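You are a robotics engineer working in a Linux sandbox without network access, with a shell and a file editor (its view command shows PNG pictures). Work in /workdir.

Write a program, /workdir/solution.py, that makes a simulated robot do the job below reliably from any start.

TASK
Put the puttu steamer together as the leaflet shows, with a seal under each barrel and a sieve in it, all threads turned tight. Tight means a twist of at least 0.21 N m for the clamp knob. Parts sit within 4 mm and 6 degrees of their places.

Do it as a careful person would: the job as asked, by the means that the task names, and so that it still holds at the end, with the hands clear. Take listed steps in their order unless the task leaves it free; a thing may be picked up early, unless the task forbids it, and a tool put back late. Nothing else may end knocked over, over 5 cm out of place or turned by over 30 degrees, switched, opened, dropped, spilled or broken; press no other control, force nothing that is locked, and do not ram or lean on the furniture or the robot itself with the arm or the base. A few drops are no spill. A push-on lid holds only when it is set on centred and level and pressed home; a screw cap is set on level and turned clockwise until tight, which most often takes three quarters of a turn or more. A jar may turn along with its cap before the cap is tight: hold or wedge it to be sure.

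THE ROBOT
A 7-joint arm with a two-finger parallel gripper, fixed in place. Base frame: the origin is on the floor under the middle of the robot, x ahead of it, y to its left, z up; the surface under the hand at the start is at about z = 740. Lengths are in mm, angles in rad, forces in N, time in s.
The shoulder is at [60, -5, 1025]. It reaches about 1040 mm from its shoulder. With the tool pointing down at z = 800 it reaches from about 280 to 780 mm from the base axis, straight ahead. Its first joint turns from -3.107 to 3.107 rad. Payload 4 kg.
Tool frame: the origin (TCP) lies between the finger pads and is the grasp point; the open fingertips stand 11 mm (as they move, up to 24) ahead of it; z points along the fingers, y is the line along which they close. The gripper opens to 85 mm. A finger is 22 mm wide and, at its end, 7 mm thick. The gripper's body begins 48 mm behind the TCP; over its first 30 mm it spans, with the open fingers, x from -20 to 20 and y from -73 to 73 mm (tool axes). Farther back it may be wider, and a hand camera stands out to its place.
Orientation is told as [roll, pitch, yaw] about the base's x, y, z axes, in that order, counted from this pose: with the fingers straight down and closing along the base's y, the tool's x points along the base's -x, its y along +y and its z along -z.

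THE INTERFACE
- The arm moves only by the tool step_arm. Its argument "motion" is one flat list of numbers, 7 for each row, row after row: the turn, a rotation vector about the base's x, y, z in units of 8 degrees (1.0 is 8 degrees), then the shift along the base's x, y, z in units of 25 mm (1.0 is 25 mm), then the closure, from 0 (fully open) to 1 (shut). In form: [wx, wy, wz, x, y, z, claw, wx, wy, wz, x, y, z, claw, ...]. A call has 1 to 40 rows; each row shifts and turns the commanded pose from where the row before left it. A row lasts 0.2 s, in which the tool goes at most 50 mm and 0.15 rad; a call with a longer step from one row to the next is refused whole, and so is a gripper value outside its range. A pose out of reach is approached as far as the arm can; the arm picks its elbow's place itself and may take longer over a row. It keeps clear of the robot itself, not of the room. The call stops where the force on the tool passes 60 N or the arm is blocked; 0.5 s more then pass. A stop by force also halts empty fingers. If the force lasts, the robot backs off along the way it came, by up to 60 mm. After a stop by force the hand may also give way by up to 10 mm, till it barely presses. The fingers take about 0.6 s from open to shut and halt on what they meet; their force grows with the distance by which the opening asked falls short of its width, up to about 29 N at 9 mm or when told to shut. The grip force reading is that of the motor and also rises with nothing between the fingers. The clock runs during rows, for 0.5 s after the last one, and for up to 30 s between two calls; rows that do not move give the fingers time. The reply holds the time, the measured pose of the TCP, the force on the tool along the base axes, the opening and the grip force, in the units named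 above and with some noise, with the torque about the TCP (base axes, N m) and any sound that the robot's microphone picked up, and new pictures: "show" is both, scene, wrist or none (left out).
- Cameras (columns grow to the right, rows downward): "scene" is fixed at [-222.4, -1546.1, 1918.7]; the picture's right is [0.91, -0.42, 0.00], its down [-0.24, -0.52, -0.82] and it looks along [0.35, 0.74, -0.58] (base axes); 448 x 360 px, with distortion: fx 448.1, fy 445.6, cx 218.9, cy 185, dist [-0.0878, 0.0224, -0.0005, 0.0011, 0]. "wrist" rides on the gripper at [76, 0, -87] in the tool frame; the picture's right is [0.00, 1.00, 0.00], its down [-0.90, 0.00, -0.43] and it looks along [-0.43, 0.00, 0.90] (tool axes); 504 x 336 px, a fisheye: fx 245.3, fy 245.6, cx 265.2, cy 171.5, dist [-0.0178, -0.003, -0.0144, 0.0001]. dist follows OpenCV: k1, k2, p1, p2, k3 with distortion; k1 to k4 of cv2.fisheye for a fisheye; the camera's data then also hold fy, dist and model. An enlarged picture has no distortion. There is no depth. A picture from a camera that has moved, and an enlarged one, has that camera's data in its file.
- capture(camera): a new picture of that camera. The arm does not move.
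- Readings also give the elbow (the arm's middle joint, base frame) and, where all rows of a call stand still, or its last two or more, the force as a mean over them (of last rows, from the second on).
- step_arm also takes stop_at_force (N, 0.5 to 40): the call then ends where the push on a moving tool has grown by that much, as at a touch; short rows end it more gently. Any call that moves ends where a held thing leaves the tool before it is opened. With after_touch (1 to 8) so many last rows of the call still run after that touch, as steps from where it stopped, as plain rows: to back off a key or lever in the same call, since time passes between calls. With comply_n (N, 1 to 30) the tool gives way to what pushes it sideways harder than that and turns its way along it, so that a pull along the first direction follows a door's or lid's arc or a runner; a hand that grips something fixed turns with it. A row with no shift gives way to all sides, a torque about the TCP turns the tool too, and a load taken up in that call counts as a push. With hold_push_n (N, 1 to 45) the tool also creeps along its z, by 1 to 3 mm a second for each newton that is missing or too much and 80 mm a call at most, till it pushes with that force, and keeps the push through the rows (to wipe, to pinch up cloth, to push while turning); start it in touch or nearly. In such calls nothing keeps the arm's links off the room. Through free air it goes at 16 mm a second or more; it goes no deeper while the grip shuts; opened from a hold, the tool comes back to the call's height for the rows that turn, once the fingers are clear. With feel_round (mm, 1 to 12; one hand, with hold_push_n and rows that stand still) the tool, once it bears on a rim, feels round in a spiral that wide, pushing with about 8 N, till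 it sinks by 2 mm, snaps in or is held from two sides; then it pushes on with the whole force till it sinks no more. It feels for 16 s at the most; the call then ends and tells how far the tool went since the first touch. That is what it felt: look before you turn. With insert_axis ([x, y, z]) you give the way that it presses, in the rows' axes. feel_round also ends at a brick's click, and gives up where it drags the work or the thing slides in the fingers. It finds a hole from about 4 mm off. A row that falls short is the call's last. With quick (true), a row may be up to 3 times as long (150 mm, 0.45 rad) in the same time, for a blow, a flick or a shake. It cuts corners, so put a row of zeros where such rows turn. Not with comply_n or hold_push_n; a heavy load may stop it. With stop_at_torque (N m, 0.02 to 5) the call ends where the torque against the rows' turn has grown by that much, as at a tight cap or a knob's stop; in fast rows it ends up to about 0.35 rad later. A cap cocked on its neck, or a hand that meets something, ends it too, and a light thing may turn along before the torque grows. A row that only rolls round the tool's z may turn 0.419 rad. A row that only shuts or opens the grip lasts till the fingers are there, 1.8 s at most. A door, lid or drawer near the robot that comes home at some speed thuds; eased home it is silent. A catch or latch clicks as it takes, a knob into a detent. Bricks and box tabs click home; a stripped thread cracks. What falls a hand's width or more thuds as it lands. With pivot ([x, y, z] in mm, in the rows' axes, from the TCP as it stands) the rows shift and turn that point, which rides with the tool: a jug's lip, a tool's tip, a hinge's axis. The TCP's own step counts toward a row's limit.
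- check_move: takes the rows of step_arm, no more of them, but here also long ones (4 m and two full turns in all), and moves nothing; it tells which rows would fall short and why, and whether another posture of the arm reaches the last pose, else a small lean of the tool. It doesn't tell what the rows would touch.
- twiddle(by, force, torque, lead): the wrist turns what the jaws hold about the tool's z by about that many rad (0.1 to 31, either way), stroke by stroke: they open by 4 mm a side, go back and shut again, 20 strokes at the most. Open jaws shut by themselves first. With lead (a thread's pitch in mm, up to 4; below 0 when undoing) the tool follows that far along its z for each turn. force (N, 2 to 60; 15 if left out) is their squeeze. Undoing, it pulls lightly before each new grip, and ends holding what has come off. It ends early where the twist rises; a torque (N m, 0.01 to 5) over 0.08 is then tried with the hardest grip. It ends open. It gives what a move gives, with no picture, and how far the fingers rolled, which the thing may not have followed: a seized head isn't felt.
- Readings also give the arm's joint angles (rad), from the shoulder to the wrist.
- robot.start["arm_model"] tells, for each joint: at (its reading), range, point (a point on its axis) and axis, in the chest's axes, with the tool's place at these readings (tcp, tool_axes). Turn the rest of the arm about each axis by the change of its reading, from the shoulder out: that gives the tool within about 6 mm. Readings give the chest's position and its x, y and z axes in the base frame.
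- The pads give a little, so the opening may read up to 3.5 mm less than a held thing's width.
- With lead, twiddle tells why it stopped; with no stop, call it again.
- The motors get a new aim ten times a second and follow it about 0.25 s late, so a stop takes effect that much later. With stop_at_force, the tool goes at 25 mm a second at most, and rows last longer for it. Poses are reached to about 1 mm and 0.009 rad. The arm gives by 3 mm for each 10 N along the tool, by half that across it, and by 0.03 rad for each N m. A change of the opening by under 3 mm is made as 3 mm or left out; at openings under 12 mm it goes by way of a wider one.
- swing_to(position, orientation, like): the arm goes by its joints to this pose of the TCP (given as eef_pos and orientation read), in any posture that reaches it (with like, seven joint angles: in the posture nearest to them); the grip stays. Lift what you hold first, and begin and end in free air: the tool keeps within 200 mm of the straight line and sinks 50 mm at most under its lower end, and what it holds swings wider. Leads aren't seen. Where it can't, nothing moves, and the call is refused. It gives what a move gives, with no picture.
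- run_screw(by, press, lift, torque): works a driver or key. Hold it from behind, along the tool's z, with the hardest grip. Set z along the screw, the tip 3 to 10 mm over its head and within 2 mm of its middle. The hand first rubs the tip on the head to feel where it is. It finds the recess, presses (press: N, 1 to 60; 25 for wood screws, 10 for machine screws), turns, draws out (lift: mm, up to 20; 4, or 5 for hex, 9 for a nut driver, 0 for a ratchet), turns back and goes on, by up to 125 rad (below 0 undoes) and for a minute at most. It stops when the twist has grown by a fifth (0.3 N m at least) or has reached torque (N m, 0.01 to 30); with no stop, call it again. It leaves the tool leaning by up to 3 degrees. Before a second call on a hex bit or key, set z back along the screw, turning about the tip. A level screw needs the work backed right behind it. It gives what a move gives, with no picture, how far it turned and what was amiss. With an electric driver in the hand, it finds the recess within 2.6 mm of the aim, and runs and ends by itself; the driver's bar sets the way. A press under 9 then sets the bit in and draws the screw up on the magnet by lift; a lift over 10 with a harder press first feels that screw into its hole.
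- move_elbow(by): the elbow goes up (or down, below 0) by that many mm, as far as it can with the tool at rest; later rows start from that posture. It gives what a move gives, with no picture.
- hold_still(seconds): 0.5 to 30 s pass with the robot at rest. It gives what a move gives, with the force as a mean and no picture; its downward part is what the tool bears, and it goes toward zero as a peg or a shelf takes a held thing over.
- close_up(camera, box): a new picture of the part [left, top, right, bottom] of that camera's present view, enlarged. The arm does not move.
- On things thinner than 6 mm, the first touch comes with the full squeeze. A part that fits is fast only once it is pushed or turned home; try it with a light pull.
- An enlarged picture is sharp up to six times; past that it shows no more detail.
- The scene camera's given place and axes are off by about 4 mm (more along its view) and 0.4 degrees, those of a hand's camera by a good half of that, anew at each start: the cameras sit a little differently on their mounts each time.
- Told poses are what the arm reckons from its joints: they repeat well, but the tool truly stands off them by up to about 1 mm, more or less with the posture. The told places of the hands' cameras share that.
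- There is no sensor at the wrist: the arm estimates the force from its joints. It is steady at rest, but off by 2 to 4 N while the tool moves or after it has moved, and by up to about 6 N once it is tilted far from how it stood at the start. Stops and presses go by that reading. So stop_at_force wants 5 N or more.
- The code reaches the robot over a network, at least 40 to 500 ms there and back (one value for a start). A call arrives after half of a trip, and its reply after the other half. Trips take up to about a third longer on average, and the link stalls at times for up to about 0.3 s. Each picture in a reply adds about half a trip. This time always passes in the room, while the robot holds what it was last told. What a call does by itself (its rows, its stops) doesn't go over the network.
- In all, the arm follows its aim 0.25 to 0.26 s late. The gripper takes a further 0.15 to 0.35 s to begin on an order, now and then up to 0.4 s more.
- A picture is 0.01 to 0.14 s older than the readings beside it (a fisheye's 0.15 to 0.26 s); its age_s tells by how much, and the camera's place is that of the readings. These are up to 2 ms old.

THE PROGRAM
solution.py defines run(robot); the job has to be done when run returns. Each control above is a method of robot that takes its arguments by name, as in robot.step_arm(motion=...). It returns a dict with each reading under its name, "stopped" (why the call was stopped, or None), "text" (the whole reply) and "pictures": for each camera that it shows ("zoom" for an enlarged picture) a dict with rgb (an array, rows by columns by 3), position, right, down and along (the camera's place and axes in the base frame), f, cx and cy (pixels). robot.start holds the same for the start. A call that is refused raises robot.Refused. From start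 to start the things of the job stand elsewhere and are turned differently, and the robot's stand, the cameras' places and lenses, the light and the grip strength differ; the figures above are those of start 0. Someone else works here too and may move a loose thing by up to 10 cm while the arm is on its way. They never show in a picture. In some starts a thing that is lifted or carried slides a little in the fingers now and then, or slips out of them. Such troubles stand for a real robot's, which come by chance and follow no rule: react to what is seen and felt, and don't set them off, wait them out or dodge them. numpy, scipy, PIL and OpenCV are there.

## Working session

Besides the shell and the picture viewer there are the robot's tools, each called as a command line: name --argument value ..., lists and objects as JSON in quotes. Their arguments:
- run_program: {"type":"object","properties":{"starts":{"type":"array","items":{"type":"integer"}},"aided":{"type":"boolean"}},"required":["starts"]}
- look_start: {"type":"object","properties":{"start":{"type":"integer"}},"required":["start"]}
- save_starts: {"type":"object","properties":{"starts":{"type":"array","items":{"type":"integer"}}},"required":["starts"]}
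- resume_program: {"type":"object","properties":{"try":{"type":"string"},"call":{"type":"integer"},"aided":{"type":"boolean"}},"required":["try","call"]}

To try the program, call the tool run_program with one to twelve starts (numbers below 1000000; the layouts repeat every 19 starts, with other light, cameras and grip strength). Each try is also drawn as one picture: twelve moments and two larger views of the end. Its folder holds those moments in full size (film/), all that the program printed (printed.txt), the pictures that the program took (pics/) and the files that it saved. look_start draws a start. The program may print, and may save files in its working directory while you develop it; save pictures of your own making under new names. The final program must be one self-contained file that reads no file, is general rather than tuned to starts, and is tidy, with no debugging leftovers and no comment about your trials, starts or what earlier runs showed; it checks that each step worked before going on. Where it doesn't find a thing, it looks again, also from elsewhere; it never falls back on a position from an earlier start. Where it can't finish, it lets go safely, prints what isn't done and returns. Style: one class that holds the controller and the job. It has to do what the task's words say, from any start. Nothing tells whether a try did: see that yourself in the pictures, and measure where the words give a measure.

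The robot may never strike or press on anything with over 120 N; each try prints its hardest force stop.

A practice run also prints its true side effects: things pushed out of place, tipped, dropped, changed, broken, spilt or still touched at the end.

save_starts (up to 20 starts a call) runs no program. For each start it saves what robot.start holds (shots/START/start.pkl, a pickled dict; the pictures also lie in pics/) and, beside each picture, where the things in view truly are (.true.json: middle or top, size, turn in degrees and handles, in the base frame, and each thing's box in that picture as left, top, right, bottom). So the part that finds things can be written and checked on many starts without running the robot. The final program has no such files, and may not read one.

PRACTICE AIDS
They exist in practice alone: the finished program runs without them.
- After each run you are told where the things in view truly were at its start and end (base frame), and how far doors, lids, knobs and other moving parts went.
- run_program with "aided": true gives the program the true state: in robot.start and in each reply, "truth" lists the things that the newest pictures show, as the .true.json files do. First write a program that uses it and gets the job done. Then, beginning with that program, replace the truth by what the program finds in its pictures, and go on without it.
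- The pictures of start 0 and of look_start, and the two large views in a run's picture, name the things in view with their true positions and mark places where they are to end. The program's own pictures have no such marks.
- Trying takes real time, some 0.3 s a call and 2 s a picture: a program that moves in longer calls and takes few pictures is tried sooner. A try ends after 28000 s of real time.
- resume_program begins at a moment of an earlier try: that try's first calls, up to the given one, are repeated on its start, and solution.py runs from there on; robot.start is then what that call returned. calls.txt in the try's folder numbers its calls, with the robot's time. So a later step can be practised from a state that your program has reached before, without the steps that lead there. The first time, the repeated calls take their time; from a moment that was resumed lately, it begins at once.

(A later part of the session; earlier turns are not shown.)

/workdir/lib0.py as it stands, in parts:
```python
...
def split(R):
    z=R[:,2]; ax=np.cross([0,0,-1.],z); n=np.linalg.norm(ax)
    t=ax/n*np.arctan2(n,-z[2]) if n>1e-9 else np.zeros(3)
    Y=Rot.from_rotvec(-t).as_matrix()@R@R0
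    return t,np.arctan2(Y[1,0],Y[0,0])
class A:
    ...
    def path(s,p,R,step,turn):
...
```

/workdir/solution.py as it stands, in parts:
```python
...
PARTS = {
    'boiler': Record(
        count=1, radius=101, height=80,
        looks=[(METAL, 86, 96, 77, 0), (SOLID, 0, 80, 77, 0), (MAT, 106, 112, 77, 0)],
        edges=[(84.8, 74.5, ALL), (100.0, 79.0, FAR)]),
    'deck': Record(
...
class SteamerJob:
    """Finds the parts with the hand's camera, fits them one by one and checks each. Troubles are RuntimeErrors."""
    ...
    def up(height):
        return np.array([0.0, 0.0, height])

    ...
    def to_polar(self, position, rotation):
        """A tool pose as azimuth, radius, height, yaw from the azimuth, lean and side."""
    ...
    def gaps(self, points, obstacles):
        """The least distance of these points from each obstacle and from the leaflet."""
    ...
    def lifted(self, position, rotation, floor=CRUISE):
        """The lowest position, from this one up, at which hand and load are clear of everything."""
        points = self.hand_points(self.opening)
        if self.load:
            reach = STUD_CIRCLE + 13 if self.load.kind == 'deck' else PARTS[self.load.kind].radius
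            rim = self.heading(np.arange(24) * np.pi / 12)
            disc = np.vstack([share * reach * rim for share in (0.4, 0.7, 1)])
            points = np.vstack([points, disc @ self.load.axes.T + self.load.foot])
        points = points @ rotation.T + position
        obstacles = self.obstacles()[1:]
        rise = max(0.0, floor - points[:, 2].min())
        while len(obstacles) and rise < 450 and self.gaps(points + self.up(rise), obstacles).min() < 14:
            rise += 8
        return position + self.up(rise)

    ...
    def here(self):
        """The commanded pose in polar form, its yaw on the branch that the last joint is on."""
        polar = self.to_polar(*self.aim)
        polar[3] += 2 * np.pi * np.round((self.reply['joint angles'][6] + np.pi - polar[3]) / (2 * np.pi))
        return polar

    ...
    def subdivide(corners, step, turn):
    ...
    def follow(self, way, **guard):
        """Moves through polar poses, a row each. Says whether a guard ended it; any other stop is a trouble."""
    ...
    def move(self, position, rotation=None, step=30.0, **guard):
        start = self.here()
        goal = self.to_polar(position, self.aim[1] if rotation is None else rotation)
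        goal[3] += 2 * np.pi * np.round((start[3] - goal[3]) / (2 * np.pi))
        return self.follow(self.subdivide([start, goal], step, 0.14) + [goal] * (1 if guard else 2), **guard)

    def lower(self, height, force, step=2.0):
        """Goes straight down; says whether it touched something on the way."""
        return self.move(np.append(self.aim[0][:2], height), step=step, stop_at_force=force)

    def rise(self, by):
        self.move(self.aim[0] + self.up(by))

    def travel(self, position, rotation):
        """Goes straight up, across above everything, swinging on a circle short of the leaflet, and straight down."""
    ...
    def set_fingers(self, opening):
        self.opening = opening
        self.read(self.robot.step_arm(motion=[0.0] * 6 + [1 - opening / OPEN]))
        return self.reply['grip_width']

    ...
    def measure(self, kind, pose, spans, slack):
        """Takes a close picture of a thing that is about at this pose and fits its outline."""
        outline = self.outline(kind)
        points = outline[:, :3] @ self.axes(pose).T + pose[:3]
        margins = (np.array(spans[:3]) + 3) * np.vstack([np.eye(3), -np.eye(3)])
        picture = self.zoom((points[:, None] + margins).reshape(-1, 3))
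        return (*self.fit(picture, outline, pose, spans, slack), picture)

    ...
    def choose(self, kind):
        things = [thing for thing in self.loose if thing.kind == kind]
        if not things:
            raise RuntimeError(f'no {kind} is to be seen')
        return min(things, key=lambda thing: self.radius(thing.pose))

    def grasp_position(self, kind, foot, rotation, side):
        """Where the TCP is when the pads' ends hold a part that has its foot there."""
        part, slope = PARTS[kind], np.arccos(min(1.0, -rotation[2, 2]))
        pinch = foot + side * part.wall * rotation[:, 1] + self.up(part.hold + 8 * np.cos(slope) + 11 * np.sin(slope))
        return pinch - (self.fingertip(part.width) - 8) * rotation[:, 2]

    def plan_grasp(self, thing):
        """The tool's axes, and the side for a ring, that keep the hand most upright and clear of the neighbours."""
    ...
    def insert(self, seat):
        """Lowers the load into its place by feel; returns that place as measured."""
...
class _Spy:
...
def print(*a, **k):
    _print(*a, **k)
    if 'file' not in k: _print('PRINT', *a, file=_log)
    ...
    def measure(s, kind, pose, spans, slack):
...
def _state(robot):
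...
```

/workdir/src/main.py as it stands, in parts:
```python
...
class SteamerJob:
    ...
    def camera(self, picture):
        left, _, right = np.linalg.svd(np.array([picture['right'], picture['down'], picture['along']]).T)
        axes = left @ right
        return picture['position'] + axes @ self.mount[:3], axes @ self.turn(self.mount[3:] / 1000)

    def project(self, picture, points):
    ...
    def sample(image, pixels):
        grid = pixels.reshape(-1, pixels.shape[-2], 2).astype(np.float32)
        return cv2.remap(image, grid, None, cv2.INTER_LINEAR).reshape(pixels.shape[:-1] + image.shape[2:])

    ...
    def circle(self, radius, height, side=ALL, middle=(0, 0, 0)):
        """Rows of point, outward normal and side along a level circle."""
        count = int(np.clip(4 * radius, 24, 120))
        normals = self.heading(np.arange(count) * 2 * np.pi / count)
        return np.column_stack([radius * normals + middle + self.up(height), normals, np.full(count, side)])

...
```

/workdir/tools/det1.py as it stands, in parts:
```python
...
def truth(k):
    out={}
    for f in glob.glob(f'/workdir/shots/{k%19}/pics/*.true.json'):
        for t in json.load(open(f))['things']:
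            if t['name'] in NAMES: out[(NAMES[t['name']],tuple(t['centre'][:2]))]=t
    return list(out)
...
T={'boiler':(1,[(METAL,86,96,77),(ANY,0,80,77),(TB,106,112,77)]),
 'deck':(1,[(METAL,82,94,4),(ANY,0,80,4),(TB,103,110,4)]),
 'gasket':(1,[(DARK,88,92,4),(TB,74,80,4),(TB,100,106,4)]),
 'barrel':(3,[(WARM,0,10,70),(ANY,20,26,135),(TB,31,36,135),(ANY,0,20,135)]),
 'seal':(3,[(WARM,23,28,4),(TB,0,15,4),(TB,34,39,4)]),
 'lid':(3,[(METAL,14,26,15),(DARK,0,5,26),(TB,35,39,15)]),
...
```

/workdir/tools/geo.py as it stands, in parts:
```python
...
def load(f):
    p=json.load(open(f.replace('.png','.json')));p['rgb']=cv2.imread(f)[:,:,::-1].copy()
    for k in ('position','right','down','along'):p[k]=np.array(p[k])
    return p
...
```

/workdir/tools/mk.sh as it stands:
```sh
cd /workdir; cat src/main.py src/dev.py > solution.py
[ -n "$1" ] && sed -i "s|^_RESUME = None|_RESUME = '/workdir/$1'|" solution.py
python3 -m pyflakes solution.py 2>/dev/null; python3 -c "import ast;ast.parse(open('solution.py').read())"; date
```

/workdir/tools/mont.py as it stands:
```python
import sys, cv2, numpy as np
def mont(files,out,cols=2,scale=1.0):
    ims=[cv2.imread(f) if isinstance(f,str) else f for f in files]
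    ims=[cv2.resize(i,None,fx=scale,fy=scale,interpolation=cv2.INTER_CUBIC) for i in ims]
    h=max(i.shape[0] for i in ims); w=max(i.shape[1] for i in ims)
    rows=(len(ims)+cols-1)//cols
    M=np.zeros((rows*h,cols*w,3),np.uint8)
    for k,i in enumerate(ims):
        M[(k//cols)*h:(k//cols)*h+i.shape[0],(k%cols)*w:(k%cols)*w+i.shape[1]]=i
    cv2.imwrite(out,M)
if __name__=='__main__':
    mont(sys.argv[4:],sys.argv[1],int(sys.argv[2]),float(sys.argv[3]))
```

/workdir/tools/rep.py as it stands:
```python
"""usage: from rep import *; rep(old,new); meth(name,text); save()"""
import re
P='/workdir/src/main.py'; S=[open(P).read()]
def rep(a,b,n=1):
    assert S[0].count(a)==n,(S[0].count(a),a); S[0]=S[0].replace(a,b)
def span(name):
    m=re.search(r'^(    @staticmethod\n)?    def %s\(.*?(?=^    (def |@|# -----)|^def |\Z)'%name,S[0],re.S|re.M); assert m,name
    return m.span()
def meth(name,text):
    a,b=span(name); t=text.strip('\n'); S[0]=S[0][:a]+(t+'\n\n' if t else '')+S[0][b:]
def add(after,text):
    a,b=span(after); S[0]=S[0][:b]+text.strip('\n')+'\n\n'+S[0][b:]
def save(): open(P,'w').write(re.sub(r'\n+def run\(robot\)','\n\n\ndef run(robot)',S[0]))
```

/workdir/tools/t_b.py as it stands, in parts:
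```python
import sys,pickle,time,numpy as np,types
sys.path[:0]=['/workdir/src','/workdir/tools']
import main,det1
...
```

View /workdir/runs/024_start4/film.png

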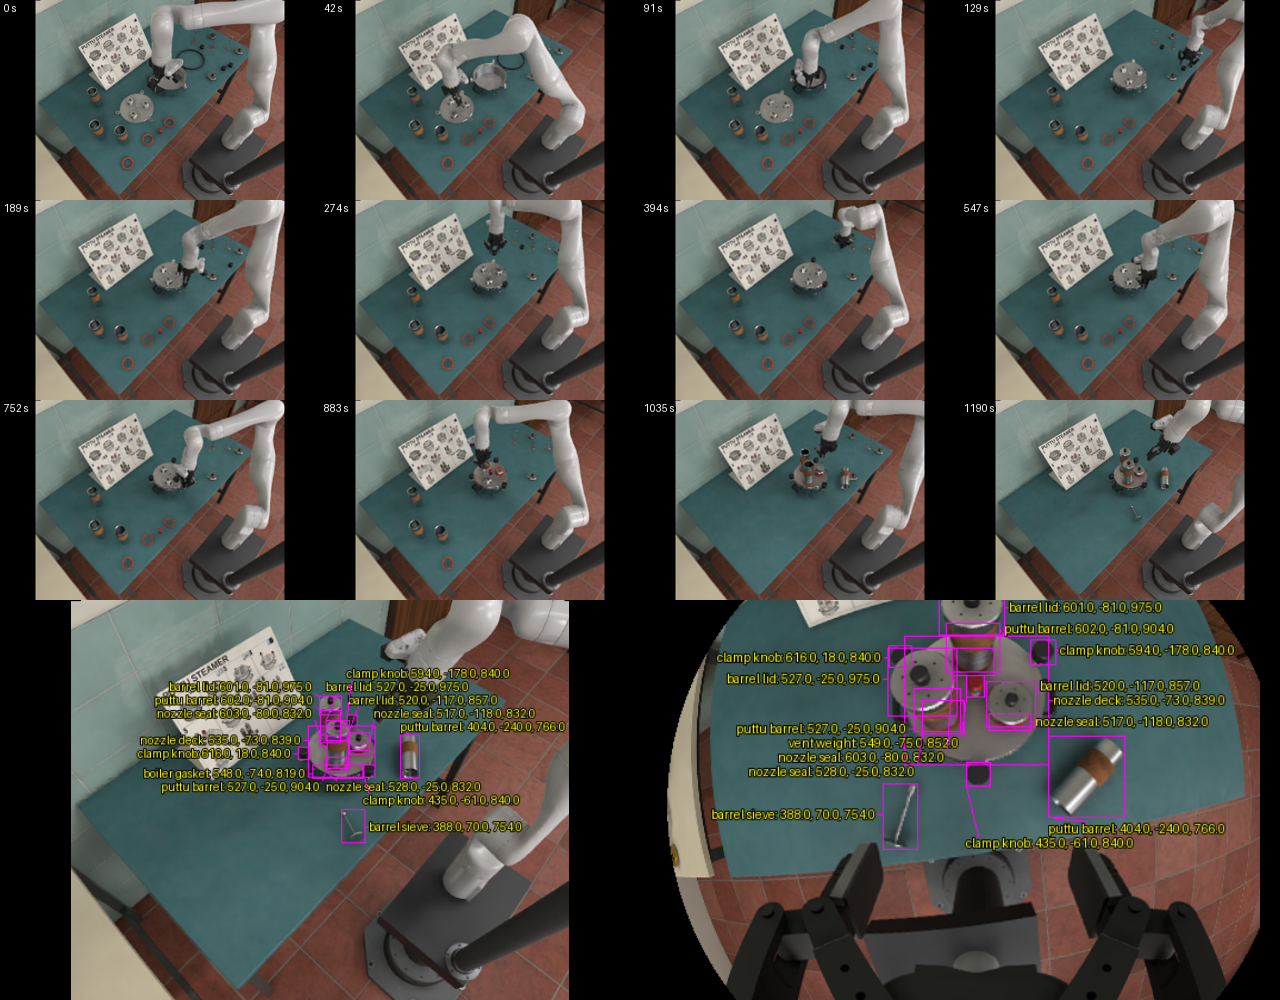

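```bash
cd /workdir; grep -E "#(56[4-9]|57[0-5]) " runs/024_start4/log.txt | sed -e "s/\['mean force.*//" | cut -c1-150; echo; grep -E "#(57[6-9]|58[0-9]) " runs/024_start2/log.txt | sed -e "s/\['mean force.*//" | cut -c1-190; python3 tools/mont.py v/a.png 4 0.5 runs/024_start4/fits/0{47,48,49,53,57,59,60,61,65,67,68,69}*.jpg
```

```text
  #564 t993.9 rows21  p[473.6, -22.5, 1020.0] F[0.5, 1.1, -0.4] T-0.02 w51.5 j7 -0.787 
FIT 067_sight_seat_nozzle #565 share 0.72 at [526.75 -25.19 740.  ] d [-0.97  0.35  0.  ] [0. 0. 0.] 
FIT 068_measure_load_barrel #566 share 0.86 at [478.5  -22.46 889.81] d [-0.34  0.66  0.  ] [0. 0. 0.] err [0.5  0.54 0.31]
  #567 t996.1 rows4  p[521.9, -25.6, 1019.8] F[0.5, -0.2, 0.2] T0.09 w51.5 j7 -0.775 
  #568 t997.6 rows4  p[521.9, -26.1, 991.1] F[1.0, -0.4, -0.8] T0.32 w51.5 j7 -0.826 
  #569 t1001.4 rows16 {'stop_at_force': 7} p[522.2, -25.2, 967.1] F[2.3, -0.2, 2.1] T0.03 w51.5 j7 -0.885 ['stopped in row 16: the force on the tool c
INSERT #569 t1001.4 ('barrel', np.float64(96.9), array([-0.13,  0.61]))
  #570 t1003.5 rows9 {'stop_at_force': 10} p[522.4, -25.0, 967.1] F[1.8, 0.1, 2.2] T-0.05 w51.5 j7 -0.883 ['stopped in row 7: the force on the tool ch
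  #571 t1005.1 rows1  p[522.4, -25.0, 967.1] F[1.9, 0.4, 1.7] T-0.06 w58.7 j7 -0.883 
  #572 t1006.8 rows5  p[521.9, -24.9, 1034.6] F[0.9, -0.4, 1.5] T0.06 w58.7 j7 -0.742 
FIT 069_confirm_barrel #573 share 0.88 at [526.7  -24.97 837.88] d [-0.05  0.22  1.88] [0. 0. 0.] err [-0.3   0.03  1.38]
INSTALL #573 t1006.8 ('barrel',)
PLAN_GRASP #573 t1006.8 ('sieve', 713, array([3.14, 0.2 ]), 0)
NEWPLACE #574 puttu barrel [ 401. -242.  766.] 90
  #574 t1011.9 rows20  p[534.3, -528.2, 907.0] F[0.5, -1.2, 0.4] T0.08 w31.7 j7 -0.38 
FIT 070_pick_sieve #575 share 0.81 at [ 537.19 -533.22  740.  ] d [ 0.94 -1.97  0.  ] [0. 0. 0.] err [ 0.19 -0.22  0.  ]

  #576 t1097.5 rows1  p[739.0, -273.3, 870.4] F[-1.8, 0.3, -0.7] T0.06 w51.5 j7 -0.489 
  #577 t1099.3 rows5  p[739.6, -273.0, 881.8] F[-0.3, 0.2, -3.3] T-0.05 w51.5 j7 -0.475 
PLAN_PLACING #577 t1099.3 [3.14 0.3 ]
  #578 t1104.5 rows21  p[288.9, -311.7, 1021.1] F[0.1, 0.1, -1.2] T0.03 w51.5 j7 -0.745 
FIT 069_sight_seat_nozzle #579 share 0.81 at [ 317.23 -352.14  740.  ] d [-0.78  0.93  0.  ] [0. 0. 0.] 
FIT 070_measure_load_barrel #580 share 0.93 at [ 291.34 -315.56  890.7 ] d [ 0.28 -0.89  0.  ] [0. 0. 0.] err [ 0.34 -0.56  0.2 ]
  #581 t1107.3 rows4  p[314.9, -348.2, 1020.3] F[-2.0, -0.4, -1.0] T-0.06 w51.5 j7 -0.735 
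  #582 t1108.9 rows4  p[315.3, -348.1, 991.6] F[0.2, -0.4, -0.7] T0.13 w51.5 j7 -0.789 
  #583 t1113.1 rows16 {'stop_at_force': 7} p[315.7, -348.2, 966.7] F[-1.4, -1.4, 0.6] T0.14 w51.5 j7 -0.833 ['stopped in row 16: the force on the tool changed by as much as was asked; the co
INSERT #583 t1113.1 ('barrel', np.float64(96.3), array([ 0.7 , -0.06]))
  #584 t1115.1 rows9 {'stop_at_force': 10} p[315.8, -348.1, 966.7] F[-0.7, -1.3, 0.8] T0.11 w51.5 j7 -0.831 ['stopped in row 6: the force on the tool changed by as much as was asked; the com
  #585 t1116.6 rows1  p[315.8, -348.1, 966.7] F[-0.4, -1.1, 0.6] T0.11 w58.9 j7 -0.831 
  #586 t1118.4 rows5  p[316.1, -348.0, 1035.5] F[-1.0, -0.3, -1.1] T0.06 w58.9 j7 -0.709 
FIT 071_confirm_barrel #587 share 0.91 at [ 318.27 -352.36  837.81] d [ 1.04 -0.22  1.81] [0. 0. 0.] err [ 0.27 -1.36  1.31]
INSTALL #587 t1118.4 ('barrel',)
PLAN_GRASP #587 t1118.4 ('sieve', 444, array([3.14, 0.  ]), 0)
NEWPLACE #588 puttu barrel [ 148. -352.  769.] 91
  #588 t1121.6 rows11  p[78.6, -443.1, 914.7] F[-0.6, -1.7, -0.1] T0.0 w28.8 j7 -0.714 ['heard: thud', 'stopped in row 9: the held thing left the tool; the commanded pose is now the measured
NEWPLACE #589 puttu barrel [-292. -268.   75.] 84
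  #589 t1123.2 rows4  p[78.9, -442.8, 974.8] F[-2.5, -0.2, -1.2] T0.03 w31.5 j7 -0.646 
```

View /workdir/v/a.png

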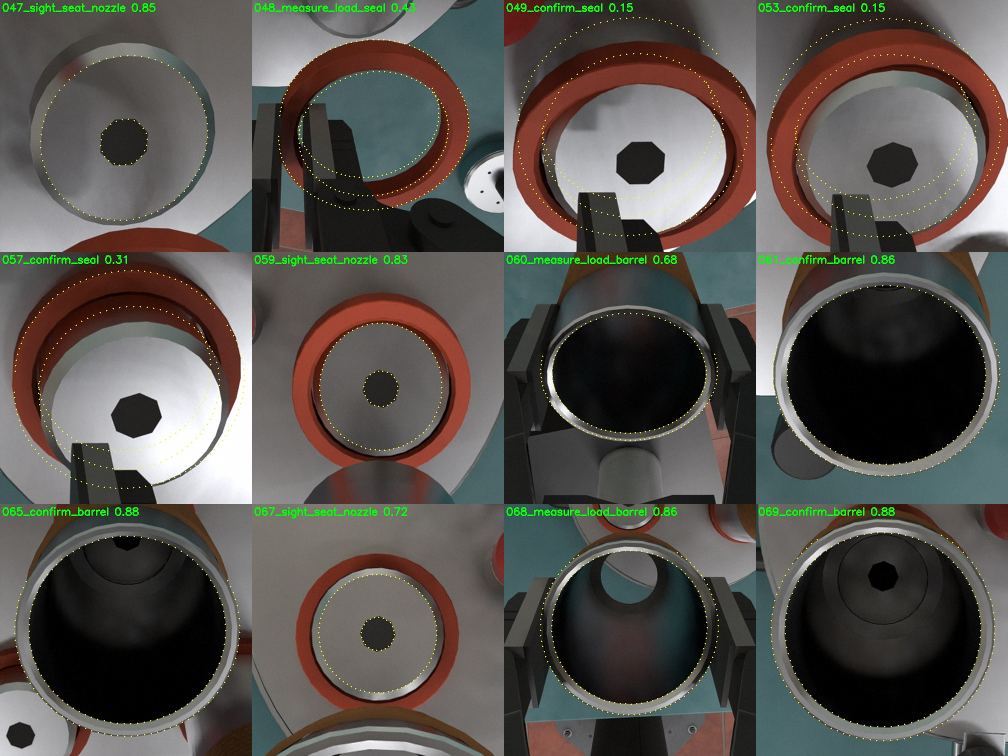

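```bash
cd /workdir; grep -E "PLAN_GRASP.*seal|INSTALL.*weight" runs/024_start{17,10,2}/log.txt | cut -c1-140; cat > /tmp/e3.py <<'EOF'
import sys; sys.path.insert(0,'/workdir/tools')
from rep import *
rep("while len(obstacles) and rise < 450 and self.gaps(points + self.up(rise), obstacles).min() < 14:","while len(obstacles) and self.gaps(points + self.up(rise), obstacles).min() < 14:")
save()
EOF
python3 /tmp/e3.py
cat > src/exp1.py <<'EOF'

def run(robot):
    spy = _Spy(robot)
    s = SteamerJob.__new__(SteamerJob); s.__dict__.update(_state(robot)); s.robot = spy
    part = PARTS['seal']; part.wall = 0; part.width = 56; part.opening = 72; part.hold = 2
    thing = s.choose('seal')
    rotation, side = s.plan_grasp(thing)
    s.opening = part.opening
    s.travel(s.grasp_position('seal', thing.pose[:3], rotation, 0) + s.up(45), rotation)
    pose, share, _ = s.measure('seal', thing.pose, [8, 8, 0, 0, 0, 0], [10, 10, 0, 0, 0, 0])
    position = s.grasp_position('seal', pose[:3], rotation, 0)
    s.move(position + s.up(20), rotation); print(s.lower(position[2], 9, step=5))
    for w in (60, 56, 53, 50, 46, 0, 62, 53):
        s.set_fingers(w); print(w, s.reply['grip_width'], s.reply['grip_force'], [(t['centre'], t['size'], t['tilt']) for t in spy.truth if 'seal' in t['name']][:1])
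        s.measure('seal', pose, [0, 0, 0, 0, 0, 0], [10, 10, 0, 0, 0, 0])
    s.rise(100); print(s.reply['grip_width'], [(t['centre'], t['size'], t['tilt']) for t in spy.truth if 'seal' in t['name']])
    s.measure('seal', pose + [0, 0, 100, 0, 0, 0], [0, 0, 0, 0, 0, 0], [10, 10, 0, 0, 0, 0])
EOF
ls runs/024_start17/state*; bash tools/mk.sh 'runs/024_start17/state*.pkl'; cat src/exp1.py >> solution.py
```

```text
runs/024_start17/log.txt:INSTALL #502 t803.2 ('weight',)
runs/024_start17/log.txt:PLAN_GRASP #502 t803.2 ('seal', 244, array([ 3.27, -0.1 ]), 1)
runs/024_start17/log.txt:PLAN_GRASP #556 t877.9 ('seal', 257, array([ 3.14, -0.1 ]), -1)
runs/024_start17/log.txt:PLAN_GRASP #602 t941.6 ('seal', 327, array([3.27, 0.  ]), -1)
runs/024_start10/log.txt:INSTALL #484 t788.8 ('weight',)
runs/024_start10/log.txt:PLAN_GRASP #484 t788.8 ('seal', 239, array([ 3.14, -0.2 ]), -1)
runs/024_start10/log.txt:PLAN_GRASP #499 t810.2 ('seal', 281, array([ 3.14, -0.1 ]), -1)
runs/024_start10/log.txt:PLAN_GRASP #541 t875.4 ('seal', 294, array([ 3.14, -0.1 ]), -1)
runs/024_start10/log.txt:PLAN_GRASP #556 t900.5 ('seal', 384, array([3.14, 0.  ]), -1)
runs/024_start2/log.txt:INSTALL #494 t937.2 ('weight',)
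runs/024_start2/log.txt:PLAN_GRASP #494 t937.2 ('seal', 244, array([ 3.4, -0.1]), 1)
runs/024_start2/log.txt:PLAN_GRASP #509 t962.4 ('seal', 298, array([4.57, 0.  ]), 1)
runs/024_start2/log.txt:PLAN_GRASP #524 t990.5 ('seal', 475, array([3.14, 0.  ]), -1)
runs/024_start17/state125.pkl
runs/024_start17/state175.pkl
runs/024_start17/state225.pkl
runs/024_start17/state487.pkl
runs/024_start17/state502.pkl
runs/024_start17/state59.pkl
runs/024_start17/state75.pkl
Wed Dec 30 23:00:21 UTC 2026
```

resume_program --try "runs/024_start17" --call 502 --aided true

```text
start 17: the program ran to its end; ended at 824 s after 22 calls; force stops 0; side effects: none; picture: runs/025_start17/film.png
truly, at the start (base frame, mm): boiler gasket middle [534.0, -453.0, 744.0], turned -87.0 degrees; nozzle deck middle [583.0, 100.0, 755.0], turned -91.0 degrees; vent weight middle [345.0, -112.0, 756.0], turned 158.0 degrees; nozzle seal middle [303.0, 19.0, 744.0], turned 73.0 degrees; puttu barrel middle [427.0, 365.0, 808.0], turned -38.0 degrees; barrel sieve middle [707.0, -552.0, 792.0], turned -158.0 degrees; barrel lid middle [340.0, -373.0, 756.0], turned 2.0 degrees; nozzle seal middle [417.0, 62.0, 744.0], turned -97.0 degrees; puttu barrel middle [416.0, 251.0, 808.0], turned -121.0 degrees; barrel sieve middle [571.0, -753.0, 792.0], turned 72.0 degrees; barrel lid middle [463.0, -712.0, 756.0], turned -175.0 degrees; nozzle seal middle [311.0, 210.0, 744.0], turned -87.0 degrees; puttu barrel middle [648.0, 286.0, 808.0], turned -27.0 degrees; barrel sieve middle [529.0, -594.0, 792.0], turned 85.0 degrees; barrel lid middle [361.0, -744.0, 756.0], turned 140.0 degrees; clamp knob middle [295.0, -290.0, 751.0], turned 110.0 degrees
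truly, at the end (base frame, mm): boiler gasket middle [499.0, -173.0, 819.0], turned -104.0 degrees; nozzle deck middle [507.0, -161.0, 839.0], turned 149.0 degrees; vent weight middle [500.0, -172.0, 852.0], turned 24.0 degrees; nozzle seal middle [305.0, 17.0, 744.0], turned 77.0 degrees; barrel sieve middle [707.0, -552.0, 792.0], turned -158.0 degrees; barrel lid middle [340.0, -373.0, 756.0], turned 2.0 degrees; nozzle seal middle [417.0, 62.0, 744.0], turned -97.0 degrees; puttu barrel middle [416.0, 251.0, 808.0], turned -121.0 degrees; barrel sieve middle [571.0, -753.0, 792.0], turned 72.0 degrees; barrel lid middle [463.0, -712.0, 756.0], turned -175.0 degrees; nozzle seal middle [311.0, 210.0, 744.0], turned -87.0 degrees; puttu barrel middle [648.0, 286.0, 808.0], turned -27.0 degrees; barrel sieve middle [529.0, -594.0, 792.0], turned 85.0 degrees; barrel lid middle [361.0, -744.0, 756.0], turned 140.0 degrees; clamp knob middle [385.0, -171.0, 840.0], turned 108.0 degrees; clamp knob middle [558.0, -75.0, 840.0], turned -96.0 degrees
False
60 60.3 0.0 [([303.0, 19.0, 744.0], [58.0, 55.0, 9.0], 0)]
56 56.2 0.2 [([303.0, 19.0, 744.0], [58.0, 55.0, 9.0], 0)]
53 53.6 1.6 [([303.0, 19.0, 745.0], [58.0, 55.0, 9.0], 0)]
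50 50.3 1.3 [([303.0, 19.0, 745.0], [58.0, 55.0, 9.0], 0)]
46 46.2 1.6 [([303.0, 19.0, 745.0], [58.0, 55.0, 9.0], 0)]
0 25.9 27.1 [([303.0, 19.0, 745.0], [58.0, 55.0, 9.0], 0)]
62 62.5 0.1 [([303.0, 19.0, 744.0], [58.0, 55.0, 9.0], 0)]
53 53.6 0.7 [([303.0, 19.0, 744.0], [58.0, 55.0, 9.0], 0)]
53.3 [([305.0, 17.0, 744.0], [58.0, 55.0, 9.0], 0), ([417.0, 62.0, 744.0], [58.0, 55.0, 9.0], 0), ([311.0, 210.0, 744.0], [58.0, 55.0, 9.0], 0)]
```

```bash
cd /workdir; python3 tools/mont.py v/a.png 4 0.5 runs/025_start17/fits/00[1345678]*.jpg runs/025_start17/fits/010*.jpg $(ls runs/024_start17/fits/*measure_load_seal.jpg | head -2) $(ls runs/024_start10/fits/*measure_load_seal.jpg | head -2)
```

```text
(no output)
```

View /workdir/v/a.png

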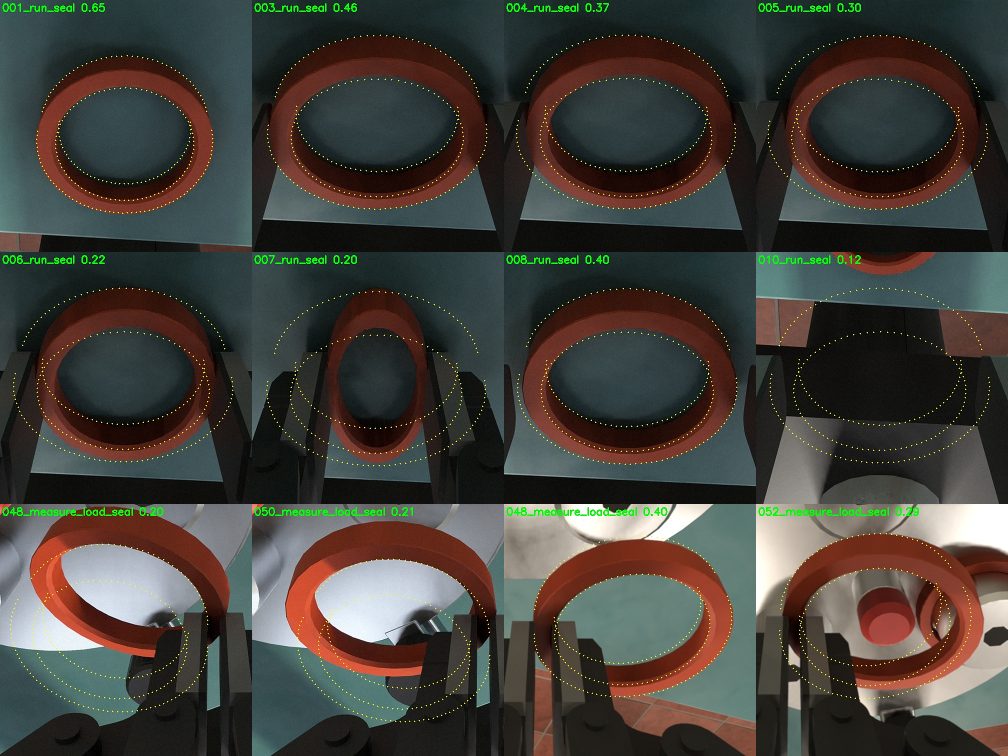

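```bash
cd /workdir; python3 - <<'EOF'
import json,glob,numpy as np,sys
sys.path.insert(0,'tools')
from det1 import truth
r=[]
for k in range(19):
    t=truth(k)
    if k==0: print(type(t), list(t)[:1] if not isinstance(t,dict) else list(t.items())[:1])
EOF
cat > src/exp1.py <<'EOF'

def run(robot):
    spy = _Spy(robot)
    s = SteamerJob(spy); print(robot.start['arm_model'] and [(j['range']) for j in robot.start['arm_model']['joints']] if 'joints' in robot.start['arm_model'] else robot.start['arm_model'])
    for az, sw in ((-0.9, 3.14), (-0.9, 1.57), (0.9, 4.71)):
        s.follow(s.subdivide([s.here(), np.array([az, 340, 1000, sw, 0, 0])], 40, .14))
        for r, z in ((300, 1000), (300, 900), (270, 900), (270, 810), (250, 810), (235, 810), (220, 810), (220, 900), (205, 900), (205, 810), (340, 900)):
            g = np.array([az, r, z, sw, 0, 0])
            try: s.follow(s.subdivide([s.here(), g], 30, .14) + [g] * 2)
            except RuntimeError as e: print('STOP', str(e)[:100])
            print(sw, r, z, (s.to_polar(s.position, s.rotation) - g)[1:], np.array(s.reply['joint angles']), [l[:80] for l in s.reply['text'].split('\n') if 'short' in l or 'near' in l])
        s.follow(s.subdivide([s.here(), np.array([az, 340, 1000, sw, 0, 0])], 40, .14))
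EOF
bash tools/mk.sh; cat src/exp1.py >> solution.py
```

```text
<class 'list'> [('gasket', (477.0, -374.0))]
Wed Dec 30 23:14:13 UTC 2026
```

run_program --starts '[4]'

```text
start 4: the program ran to its end; ended at 76 s after 39 calls; force stops 0; side effects: none; picture: runs/026_start4/film.png
truly, at the start (base frame, mm): boiler gasket middle [577.0, -329.0, 744.0], turned 172.0 degrees; nozzle deck middle [560.0, 191.0, 755.0], turned -91.0 degrees; vent weight middle [371.0, 212.0, 756.0], turned 160.0 degrees; nozzle seal middle [369.0, 137.0, 744.0], turned 163.0 degrees; puttu barrel middle [479.0, 375.0, 808.0], turned -70.0 degrees; barrel sieve middle [537.0, -533.0, 792.0], turned -80.0 degrees; barrel lid middle [381.0, -296.0, 756.0], turned 68.0 degrees; nozzle seal middle [388.0, 290.0, 744.0], turned 167.0 degrees; puttu barrel middle [593.0, 441.0, 808.0], turned 10.0 degrees; barrel sieve middle [452.0, -609.0, 792.0], turned -9.0 degrees; barrel lid middle [602.0, -628.0, 756.0], turned 87.0 degrees; nozzle seal middle [373.0, 449.0, 744.0], turned -66.0 degrees; puttu barrel middle [763.0, 327.0, 808.0], turned 39.0 degrees; barrel sieve middle [672.0, -494.0, 792.0], turned 45.0 degrees; barrel lid middle [371.0, -626.0, 756.0], turned 82.0 degrees; clamp knob middle [345.0, -464.0, 751.0], turned -9.0 degrees
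truly, at the end (base frame, mm): boiler gasket middle [577.0, -329.0, 744.0], turned 172.0 degrees; nozzle deck middle [560.0, 191.0, 755.0], turned -91.0 degrees; vent weight middle [371.0, 212.0, 756.0], turned 160.0 degrees; nozzle seal middle [369.0, 137.0, 744.0], turned 163.0 degrees; puttu barrel middle [479.0, 375.0, 808.0], turned -70.0 degrees; barrel sieve middle [537.0, -533.0, 792.0], turned -80.0 degrees; barrel lid middle [381.0, -296.0, 756.0], turned 68.0 degrees; nozzle seal middle [388.0, 290.0, 744.0], turned 167.0 degrees; puttu barrel middle [593.0, 441.0, 808.0], turned 10.0 degrees; barrel sieve middle [452.0, -609.0, 792.0], turned -9.0 degrees; barrel lid middle [602.0, -628.0, 756.0], turned 87.0 degrees; nozzle seal middle [373.0, 449.0, 744.0], turned -66.0 degrees; puttu barrel middle [763.0, 327.0, 808.0], turned 39.0 degrees; barrel lid middle [371.0, -626.0, 756.0], turned 82.0 degrees
.   -0.    0.  ] [-1.4   0.01 -0.49  2.41  0.01  0.72  0.  ] []
3.14 205 810 [ 0.07 21.6  -0.   -0.   -0.  ] [-1.67  0.39 -0.96  2.53  0.71  0.49 -0.8 ] ['out of reach, approached as far as the arm can: row 4 (row 4: joint 4 at its end']
3.14 340 900 [ 0.26  0.1  -0.   -0.   -0.  ] [-1.68  0.5  -1.07  2.04  0.55  0.92 -0.58] []
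1.57 300 1000 [ 0.67 -0.6   0.   -0.    0.  ] [-1.69  0.09 -0.84  1.96  0.07  1.13 -1.65] []
1.57 300 900 [ 0.21 -0.2   0.01 -0.    0.  ] [-1.56  0.3  -0.79  2.16  0.29  0.79 -1.89] []
1.57 270 900 [ 0.18  0.    0.01 -0.    0.  ] [-1.61  0.22 -0.81  2.24  0.23  0.76 -1.83] []
1.57 270 810 [-0.13  0.2  -0.    0.01  0.  ] [-1.32  0.46 -0.54  2.38  0.59  0.43 -2.2 ] []
1.57 250 810 [ 0.1   0.1  -0.    0.01  0.  ] [-1.31  0.43 -0.53  2.44  0.59  0.39 -2.21] []
1.57 235 810 [ 0.03 -0.1  -0.   -0.    0.  ] [-1.32  0.41 -0.53  2.48  0.59  0.36 -2.2 ] []
1.57 220 810 [ 0.1 -0.1 -0.  -0.   0. ] [-1.31  0.39 -0.51  2.53  0.6   0.33 -2.21] []
1.57 220 900 [ 0.21 -0.2  -0.   -0.   -0.  ] [-1.77  0.08 -0.9   2.37  0.1   0.72 -1.67] []
1.57 205 900 [ 0.32  0.   -0.   -0.   -0.  ] [-1.81  0.03 -0.9   2.4   0.03  0.72 -1.59] []
1.57 205 810 [ 0.23 21.2  -0.    0.    0.  ] [-1.75  0.46 -1.11  2.53  0.84  0.56 -2.54] ['out of reach, approached as far as the arm can: row 4 (row 4: joint 4 at its end']
1.57 340 900 [ 0.65  0.1  -0.    0.    0.  ] [-1.74  0.58 -1.2   2.04  0.66  0.99 -2.28] []
4.71 300 1000 [ 0.01 -0.1   0.    0.   -0.  ] [-0.06  0.97 -2.01  1.95  0.84  1.69  0.39] []
4.71 300 900 [-0.49  0.1   0.    0.   -0.  ] [-0.01  1.11 -1.84  2.15  1.04  1.52  0.28] []
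4.71 270 900 [ 0.01  0.   -0.   -0.   -0.  ] [-0.05  1.08 -1.88  2.24  1.    1.49  0.22] []
4.71 270 810 [-0.1  -0.1  -0.01  0.    0.  ] [ 0.03  1.23 -1.65  2.37  1.27  1.39  0.08] []
4.71 250 810 [-0.18 -0.3   0.   -0.    0.  ] [ 0.02  1.21 -1.67  2.43  1.26  1.36  0.03] []
4.71 235 810 [ 0.2  0.2  0.  -0.   0. ] [ 0.03  1.2  -1.68  2.47  1.25  1.35 -0.01] []
4.71 220 810 [ 0.19  0.1   0.   -0.    0.  ] [ 0.03  1.19 -1.7   2.52  1.25  1.34 -0.06] []
4.71 220 900 [0.25 0.3  0.   0.   0.  ] [-0.1   1.04 -1.98  2.37  0.92  1.45  0.14] []
4.71 205 900 [0.53 0.   0.   0.   0.  ] [-0.12  1.02 -2.01  2.4   0.9   1.43  0.11] []
4.71 205 810 [ 2.13 11.8   0.01  0.   -0.01] [-0.04  0.87 -1.5   2.53  1.15  0.98  0.14] ['out of reach, approached as far as the arm can: row 4 (row 4: joint 4 at its end']
4.71 340 900 [-0.13  0.4   0.    0.   -0.01] [-0.01  0.89 -1.56  2.03  0.94  1.28  0.55] []
```

```bash
cd /workdir; cat > tools/ba.py <<'EOF'
"""refine circle radii/heights of a kind from saved fits"""
import sys,glob,pickle,numpy as np,cv2
sys.path.insert(0,'/workdir/src'); import main as M
from scipy.optimize import least_squares
np.set_printoptions(precision=2,suppress=True,linewidth=200)
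def job(mount):
    j=M.SteamerJob.__new__(M.SteamerJob); j.mount=mount; return j
def edges(j,pic,pose,c,win):
    o=j.circle(*c); org=j.camera(pic)[0]
    o=o[o[:,6]*np.sum(o[:,3:6]*(org-pose-o[:,:3]),1)>=0]
    P=j.project(pic,o[:,:3]+pose); T=j.project(pic,o[:,:3]+pose+.1*np.cross([0,0,1],o[:,3:6]))-P
    N=T[:,::-1]*[1,-1]/np.linalg.norm(T,axis=1,keepdims=True)
    sc=pic['f']/np.median((o[:,:3]+pose-org)@j.camera(pic)[1][:,2]); w=max(.9,.25*sc)
    sm=cv2.GaussianBlur(pic['rgb'].astype(np.float32),(0,0),.7*w)
    pl=P[:,None]+np.linspace(-1,1,61)[:,None]*max(win*sc,2)*N[:,None]
    a,b=(j.sample(sm,pl+s*w*N[:,None]) for s in(1,-1)); ch=np.linalg.norm(a-b,axis=-1)*(a.any(-1)&b.any(-1)); co=ch/(np.linalg.norm(a+b,axis=-1)/2+25)
    k=ch.argmax(1); r=np.arange(len(o)); ok=(co[r,k]>.08)&(k>0)&(k<60)
    return o[ok,3:6],pl[r,k][ok],N[ok],sc,len(o)
def run(files,circles,free_h=True,zs=None):
    D=[pickle.load(open(f,'rb')) for f in files]; C=np.array(circles,float); poses=np.array([d['res'][:3] for d in D])
    for i,d in enumerate(D): poses[i,2]=d['pose'][2] if zs is None else zs
    J=[job(d['mount']) for d in D]
    for win in(2,1.5,1,.8):
        E=[[edges(J[i],d['pic'],poses[i],(*c[:2],int(c[2])),win) for c in C] for i,d in enumerate(D)]
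        def res(x,split=False):
            c=x[:2*len(C)].reshape(-1,2); p=x[2*len(C):].reshape(-1,2); out=[]
            for i,d in enumerate(D):
                for k,(n,e,N,sc,_) in enumerate(E[i]):
                    out.append(np.sum((J[i].project(d['pic'],n*c[k,0]+[*p[i],poses[i,2]+c[k,1]])-e)*N,1)/sc if len(n) else np.zeros(0))
            if split: return out
            return np.concatenate(out+[(c[:,1]-np.array(circles)[:,1])*(.1 if free_h else 30)])
        r=least_squares(res,np.r_[C[:,:2].ravel(),poses[:,:2].ravel()],loss='cauchy',f_scale=.2,max_nfev=30)
        C[:,:2]=r.x[:2*len(C)].reshape(-1,2); poses[:,:2]=r.x[2*len(C):].reshape(-1,2)
    o=res(r.x,True)
    for k,c in enumerate(C): print('  ',circles[k],'->',c[:2],'share',np.array([np.sum(abs(o[i*len(C)+k])<.35)/max(E[i][k][4],1) for i in range(len(D))])[:14])
if __name__=='__main__':
    G=lambda *p:sorted(f for q in p for f in glob.glob('/workdir/runs/024_*/fits/*%s.pkl'%q))
    print({t['name']:t['size'] for t in pickle.load(open(G('pick_gasket')[0],'rb'))['truth']})
    A,N,F=0,1,-1
    print('gasket');run([f for f in G('pick_gasket','measure_load_gasket') if pickle.load(open(f,'rb'))['share']>.2],[(85,9,N),(85,0,F),(95,9,F),(95,0,N)])
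    print('boiler');run(G('measure_boiler_boiler')[::2],[(84.8,74.5,A),(100,79,F)],zs=740)
    print('seal');run(G('pick_seal')[:14],[(22.2,9,A),(22.2,0,F),(28.2,9,F),(28.2,0,N)])
    print('barrel');run(G('pick_barrel')+G('measure_load_barrel')[:5],[(22.3,135,A),(25.5,135,F)])
    print('lid');run(G('pick_lid','measure_load_lid'),[(27.7,15,A),(5.9,31,A),(8,15,N)])
    print('sieve');run(G('pick_sieve','measure_load_sieve'),[(21.5,3,A),(4.4,104,A)])
    print('knob');run(G('pick_knob')[:8]+G('measure_load_knob')[:6],[(13.2,22,A),(15,0,N)])
    print('weight');run(G('pick_weight','measure_load_weight'),[(7.8,32,A),(11,29,F),(11,18.5,N)])
EOF
python3 tools/ba.py; python3 tools/mont.py v/a.png 4 0.5 runs/024_start4/fits/0{42,44,45,70,72,76,77,86,88,89,87,75}*.jpg
```

```text
{'boiler gasket': [193.0, 188.0, 9.0], 'nozzle deck': [222.0, 226.0, 30.0], 'vent weight': [22.0, 22.0, 32.0], 'nozzle seal': [58.0, 55.0, 9.0], 'puttu barrel': [51.0, 52.0, 135.0], 'barrel sieve': [44.0, 44.0, 104.0], 'barrel lid': [59.0, 59.0, 31.0], 'clamp knob': [30.0, 30.0, 22.0]}
gasket
   (85, 9, 1) -> [86.45  8.2 ] share [0.97 0.82 0.86 0.79 0.39 0.87 1.   0.79]
   (85, 0, -1) -> [86.27 -0.26] share [0.53 0.57 0.4  0.49 0.52 0.49 0.59 0.47]
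   (95, 9, -1) -> [95.73  8.24] share [0.57 0.47 0.51 0.45 0.43 0.57 0.61 0.39]
   (95, 0, 1) -> [94.97 -1.92] share [0.44 0.92 0.16 0.88 0.58 0.73 0.38 0.79]
boiler
   (84.8, 74.5, 0) -> [111.56 -15.17] share [0.78 0.72 0.8  0.33 0.21]
   (100, 79, -1) -> [127.15  -1.11] share [0.41 0.53 0.49 0.48 0.44]
seal
   (22.2, 9, 0) -> [22.94  5.08] share [1.   0.97 0.88 0.82 0.93 0.93 0.85 0.92 0.87 0.86 0.91 0.88 0.87]
   (22.2, 0, -1) -> [23.04 -1.74] share [0.77 0.8  0.81 0.76 0.91 0.91 0.78 0.83 0.76 0.74 0.8  0.76 0.8 ]
   (28.2, 9, -1) -> [29.11  6.1 ] share [1.   0.91 0.84 0.82 0.87 0.86 0.82 0.83 0.82 0.81 0.82 0.82 0.81]
   (28.2, 0, 1) -> [29.11 -2.68] share [0.92 0.93 0.96 0.91 0.89 0.91 0.91 0.91 0.84 0.85 0.87 0.91 0.91]
barrel
   (22.3, 135, 0) -> [ 22.82 132.58] share [0.74 0.86 0.95 0.77 1.   1.   0.8  1.   1.   0.87 0.43 0.95 0.86 0.93]
   (25.5, 135, -1) -> [ 25.47 133.58] share [0.97 1.   0.95 0.98 0.89 0.64 0.98 0.87 0.94 0.56 0.61 0.85 0.7  0.71]
lid
   (27.7, 15, 0) -> [28.06 13.64] share [0.81 0.71 0.88 0.71 0.82 0.73 0.82 0.72 0.95 0.71 0.79 0.52]
   (5.9, 31, 0) -> [ 6.15 30.1 ] share [0.6  0.84 0.36 0.8  0.48 0.68 0.48 0.84 0.4  0.68 0.8  0.64]
   (8, 15, 1) -> [ 7.69 12.77] share [0.71 0.29 0.86 0.21 0.62 0.64 0.71 0.5  0.64 0.71 0.8  0.4 ]
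sieve
   (21.5, 3, 0) -> [21.48  2.86] share [0.85 0.59 1.   0.45 1.   0.12 0.72 0.89 0.75 0.92 0.91 0.89 0.34]
   (4.4, 104, 0) -> [  4.46 103.62] share [0.75 0.33 0.67 0.25 0.83 0.92 0.92 0.54 0.25 0.67 0.92 0.54 0.96]
knob
   (13.2, 22, 0) -> [14.16 15.72] share [0.79 0.75 0.62 0.77 0.57 0.57 0.7  0.82 0.8  0.96 0.88 0.82 0.91 0.88]
   (15, 0, 1) -> [15.7  -7.25] share [0.89 0.85 0.93 0.78 0.89 0.74 0.93 1.   0.96 0.93 0.81 0.93 0.96 0.89]
weight
   (7.8, 32, 0) -> [ 8.01 30.83] share [0.62 0.88 0.88 0.78 0.72 0.75 0.81 0.66]
   (11, 29, -1) -> [10.91 27.79] share [1.   0.79 1.   0.83 1.   0.83 1.   0.79]
   (11, 18.5, 1) -> [10.99 17.19] share [1.   0.86 1.   0.8  1.   0.75 1.   0.89]
```

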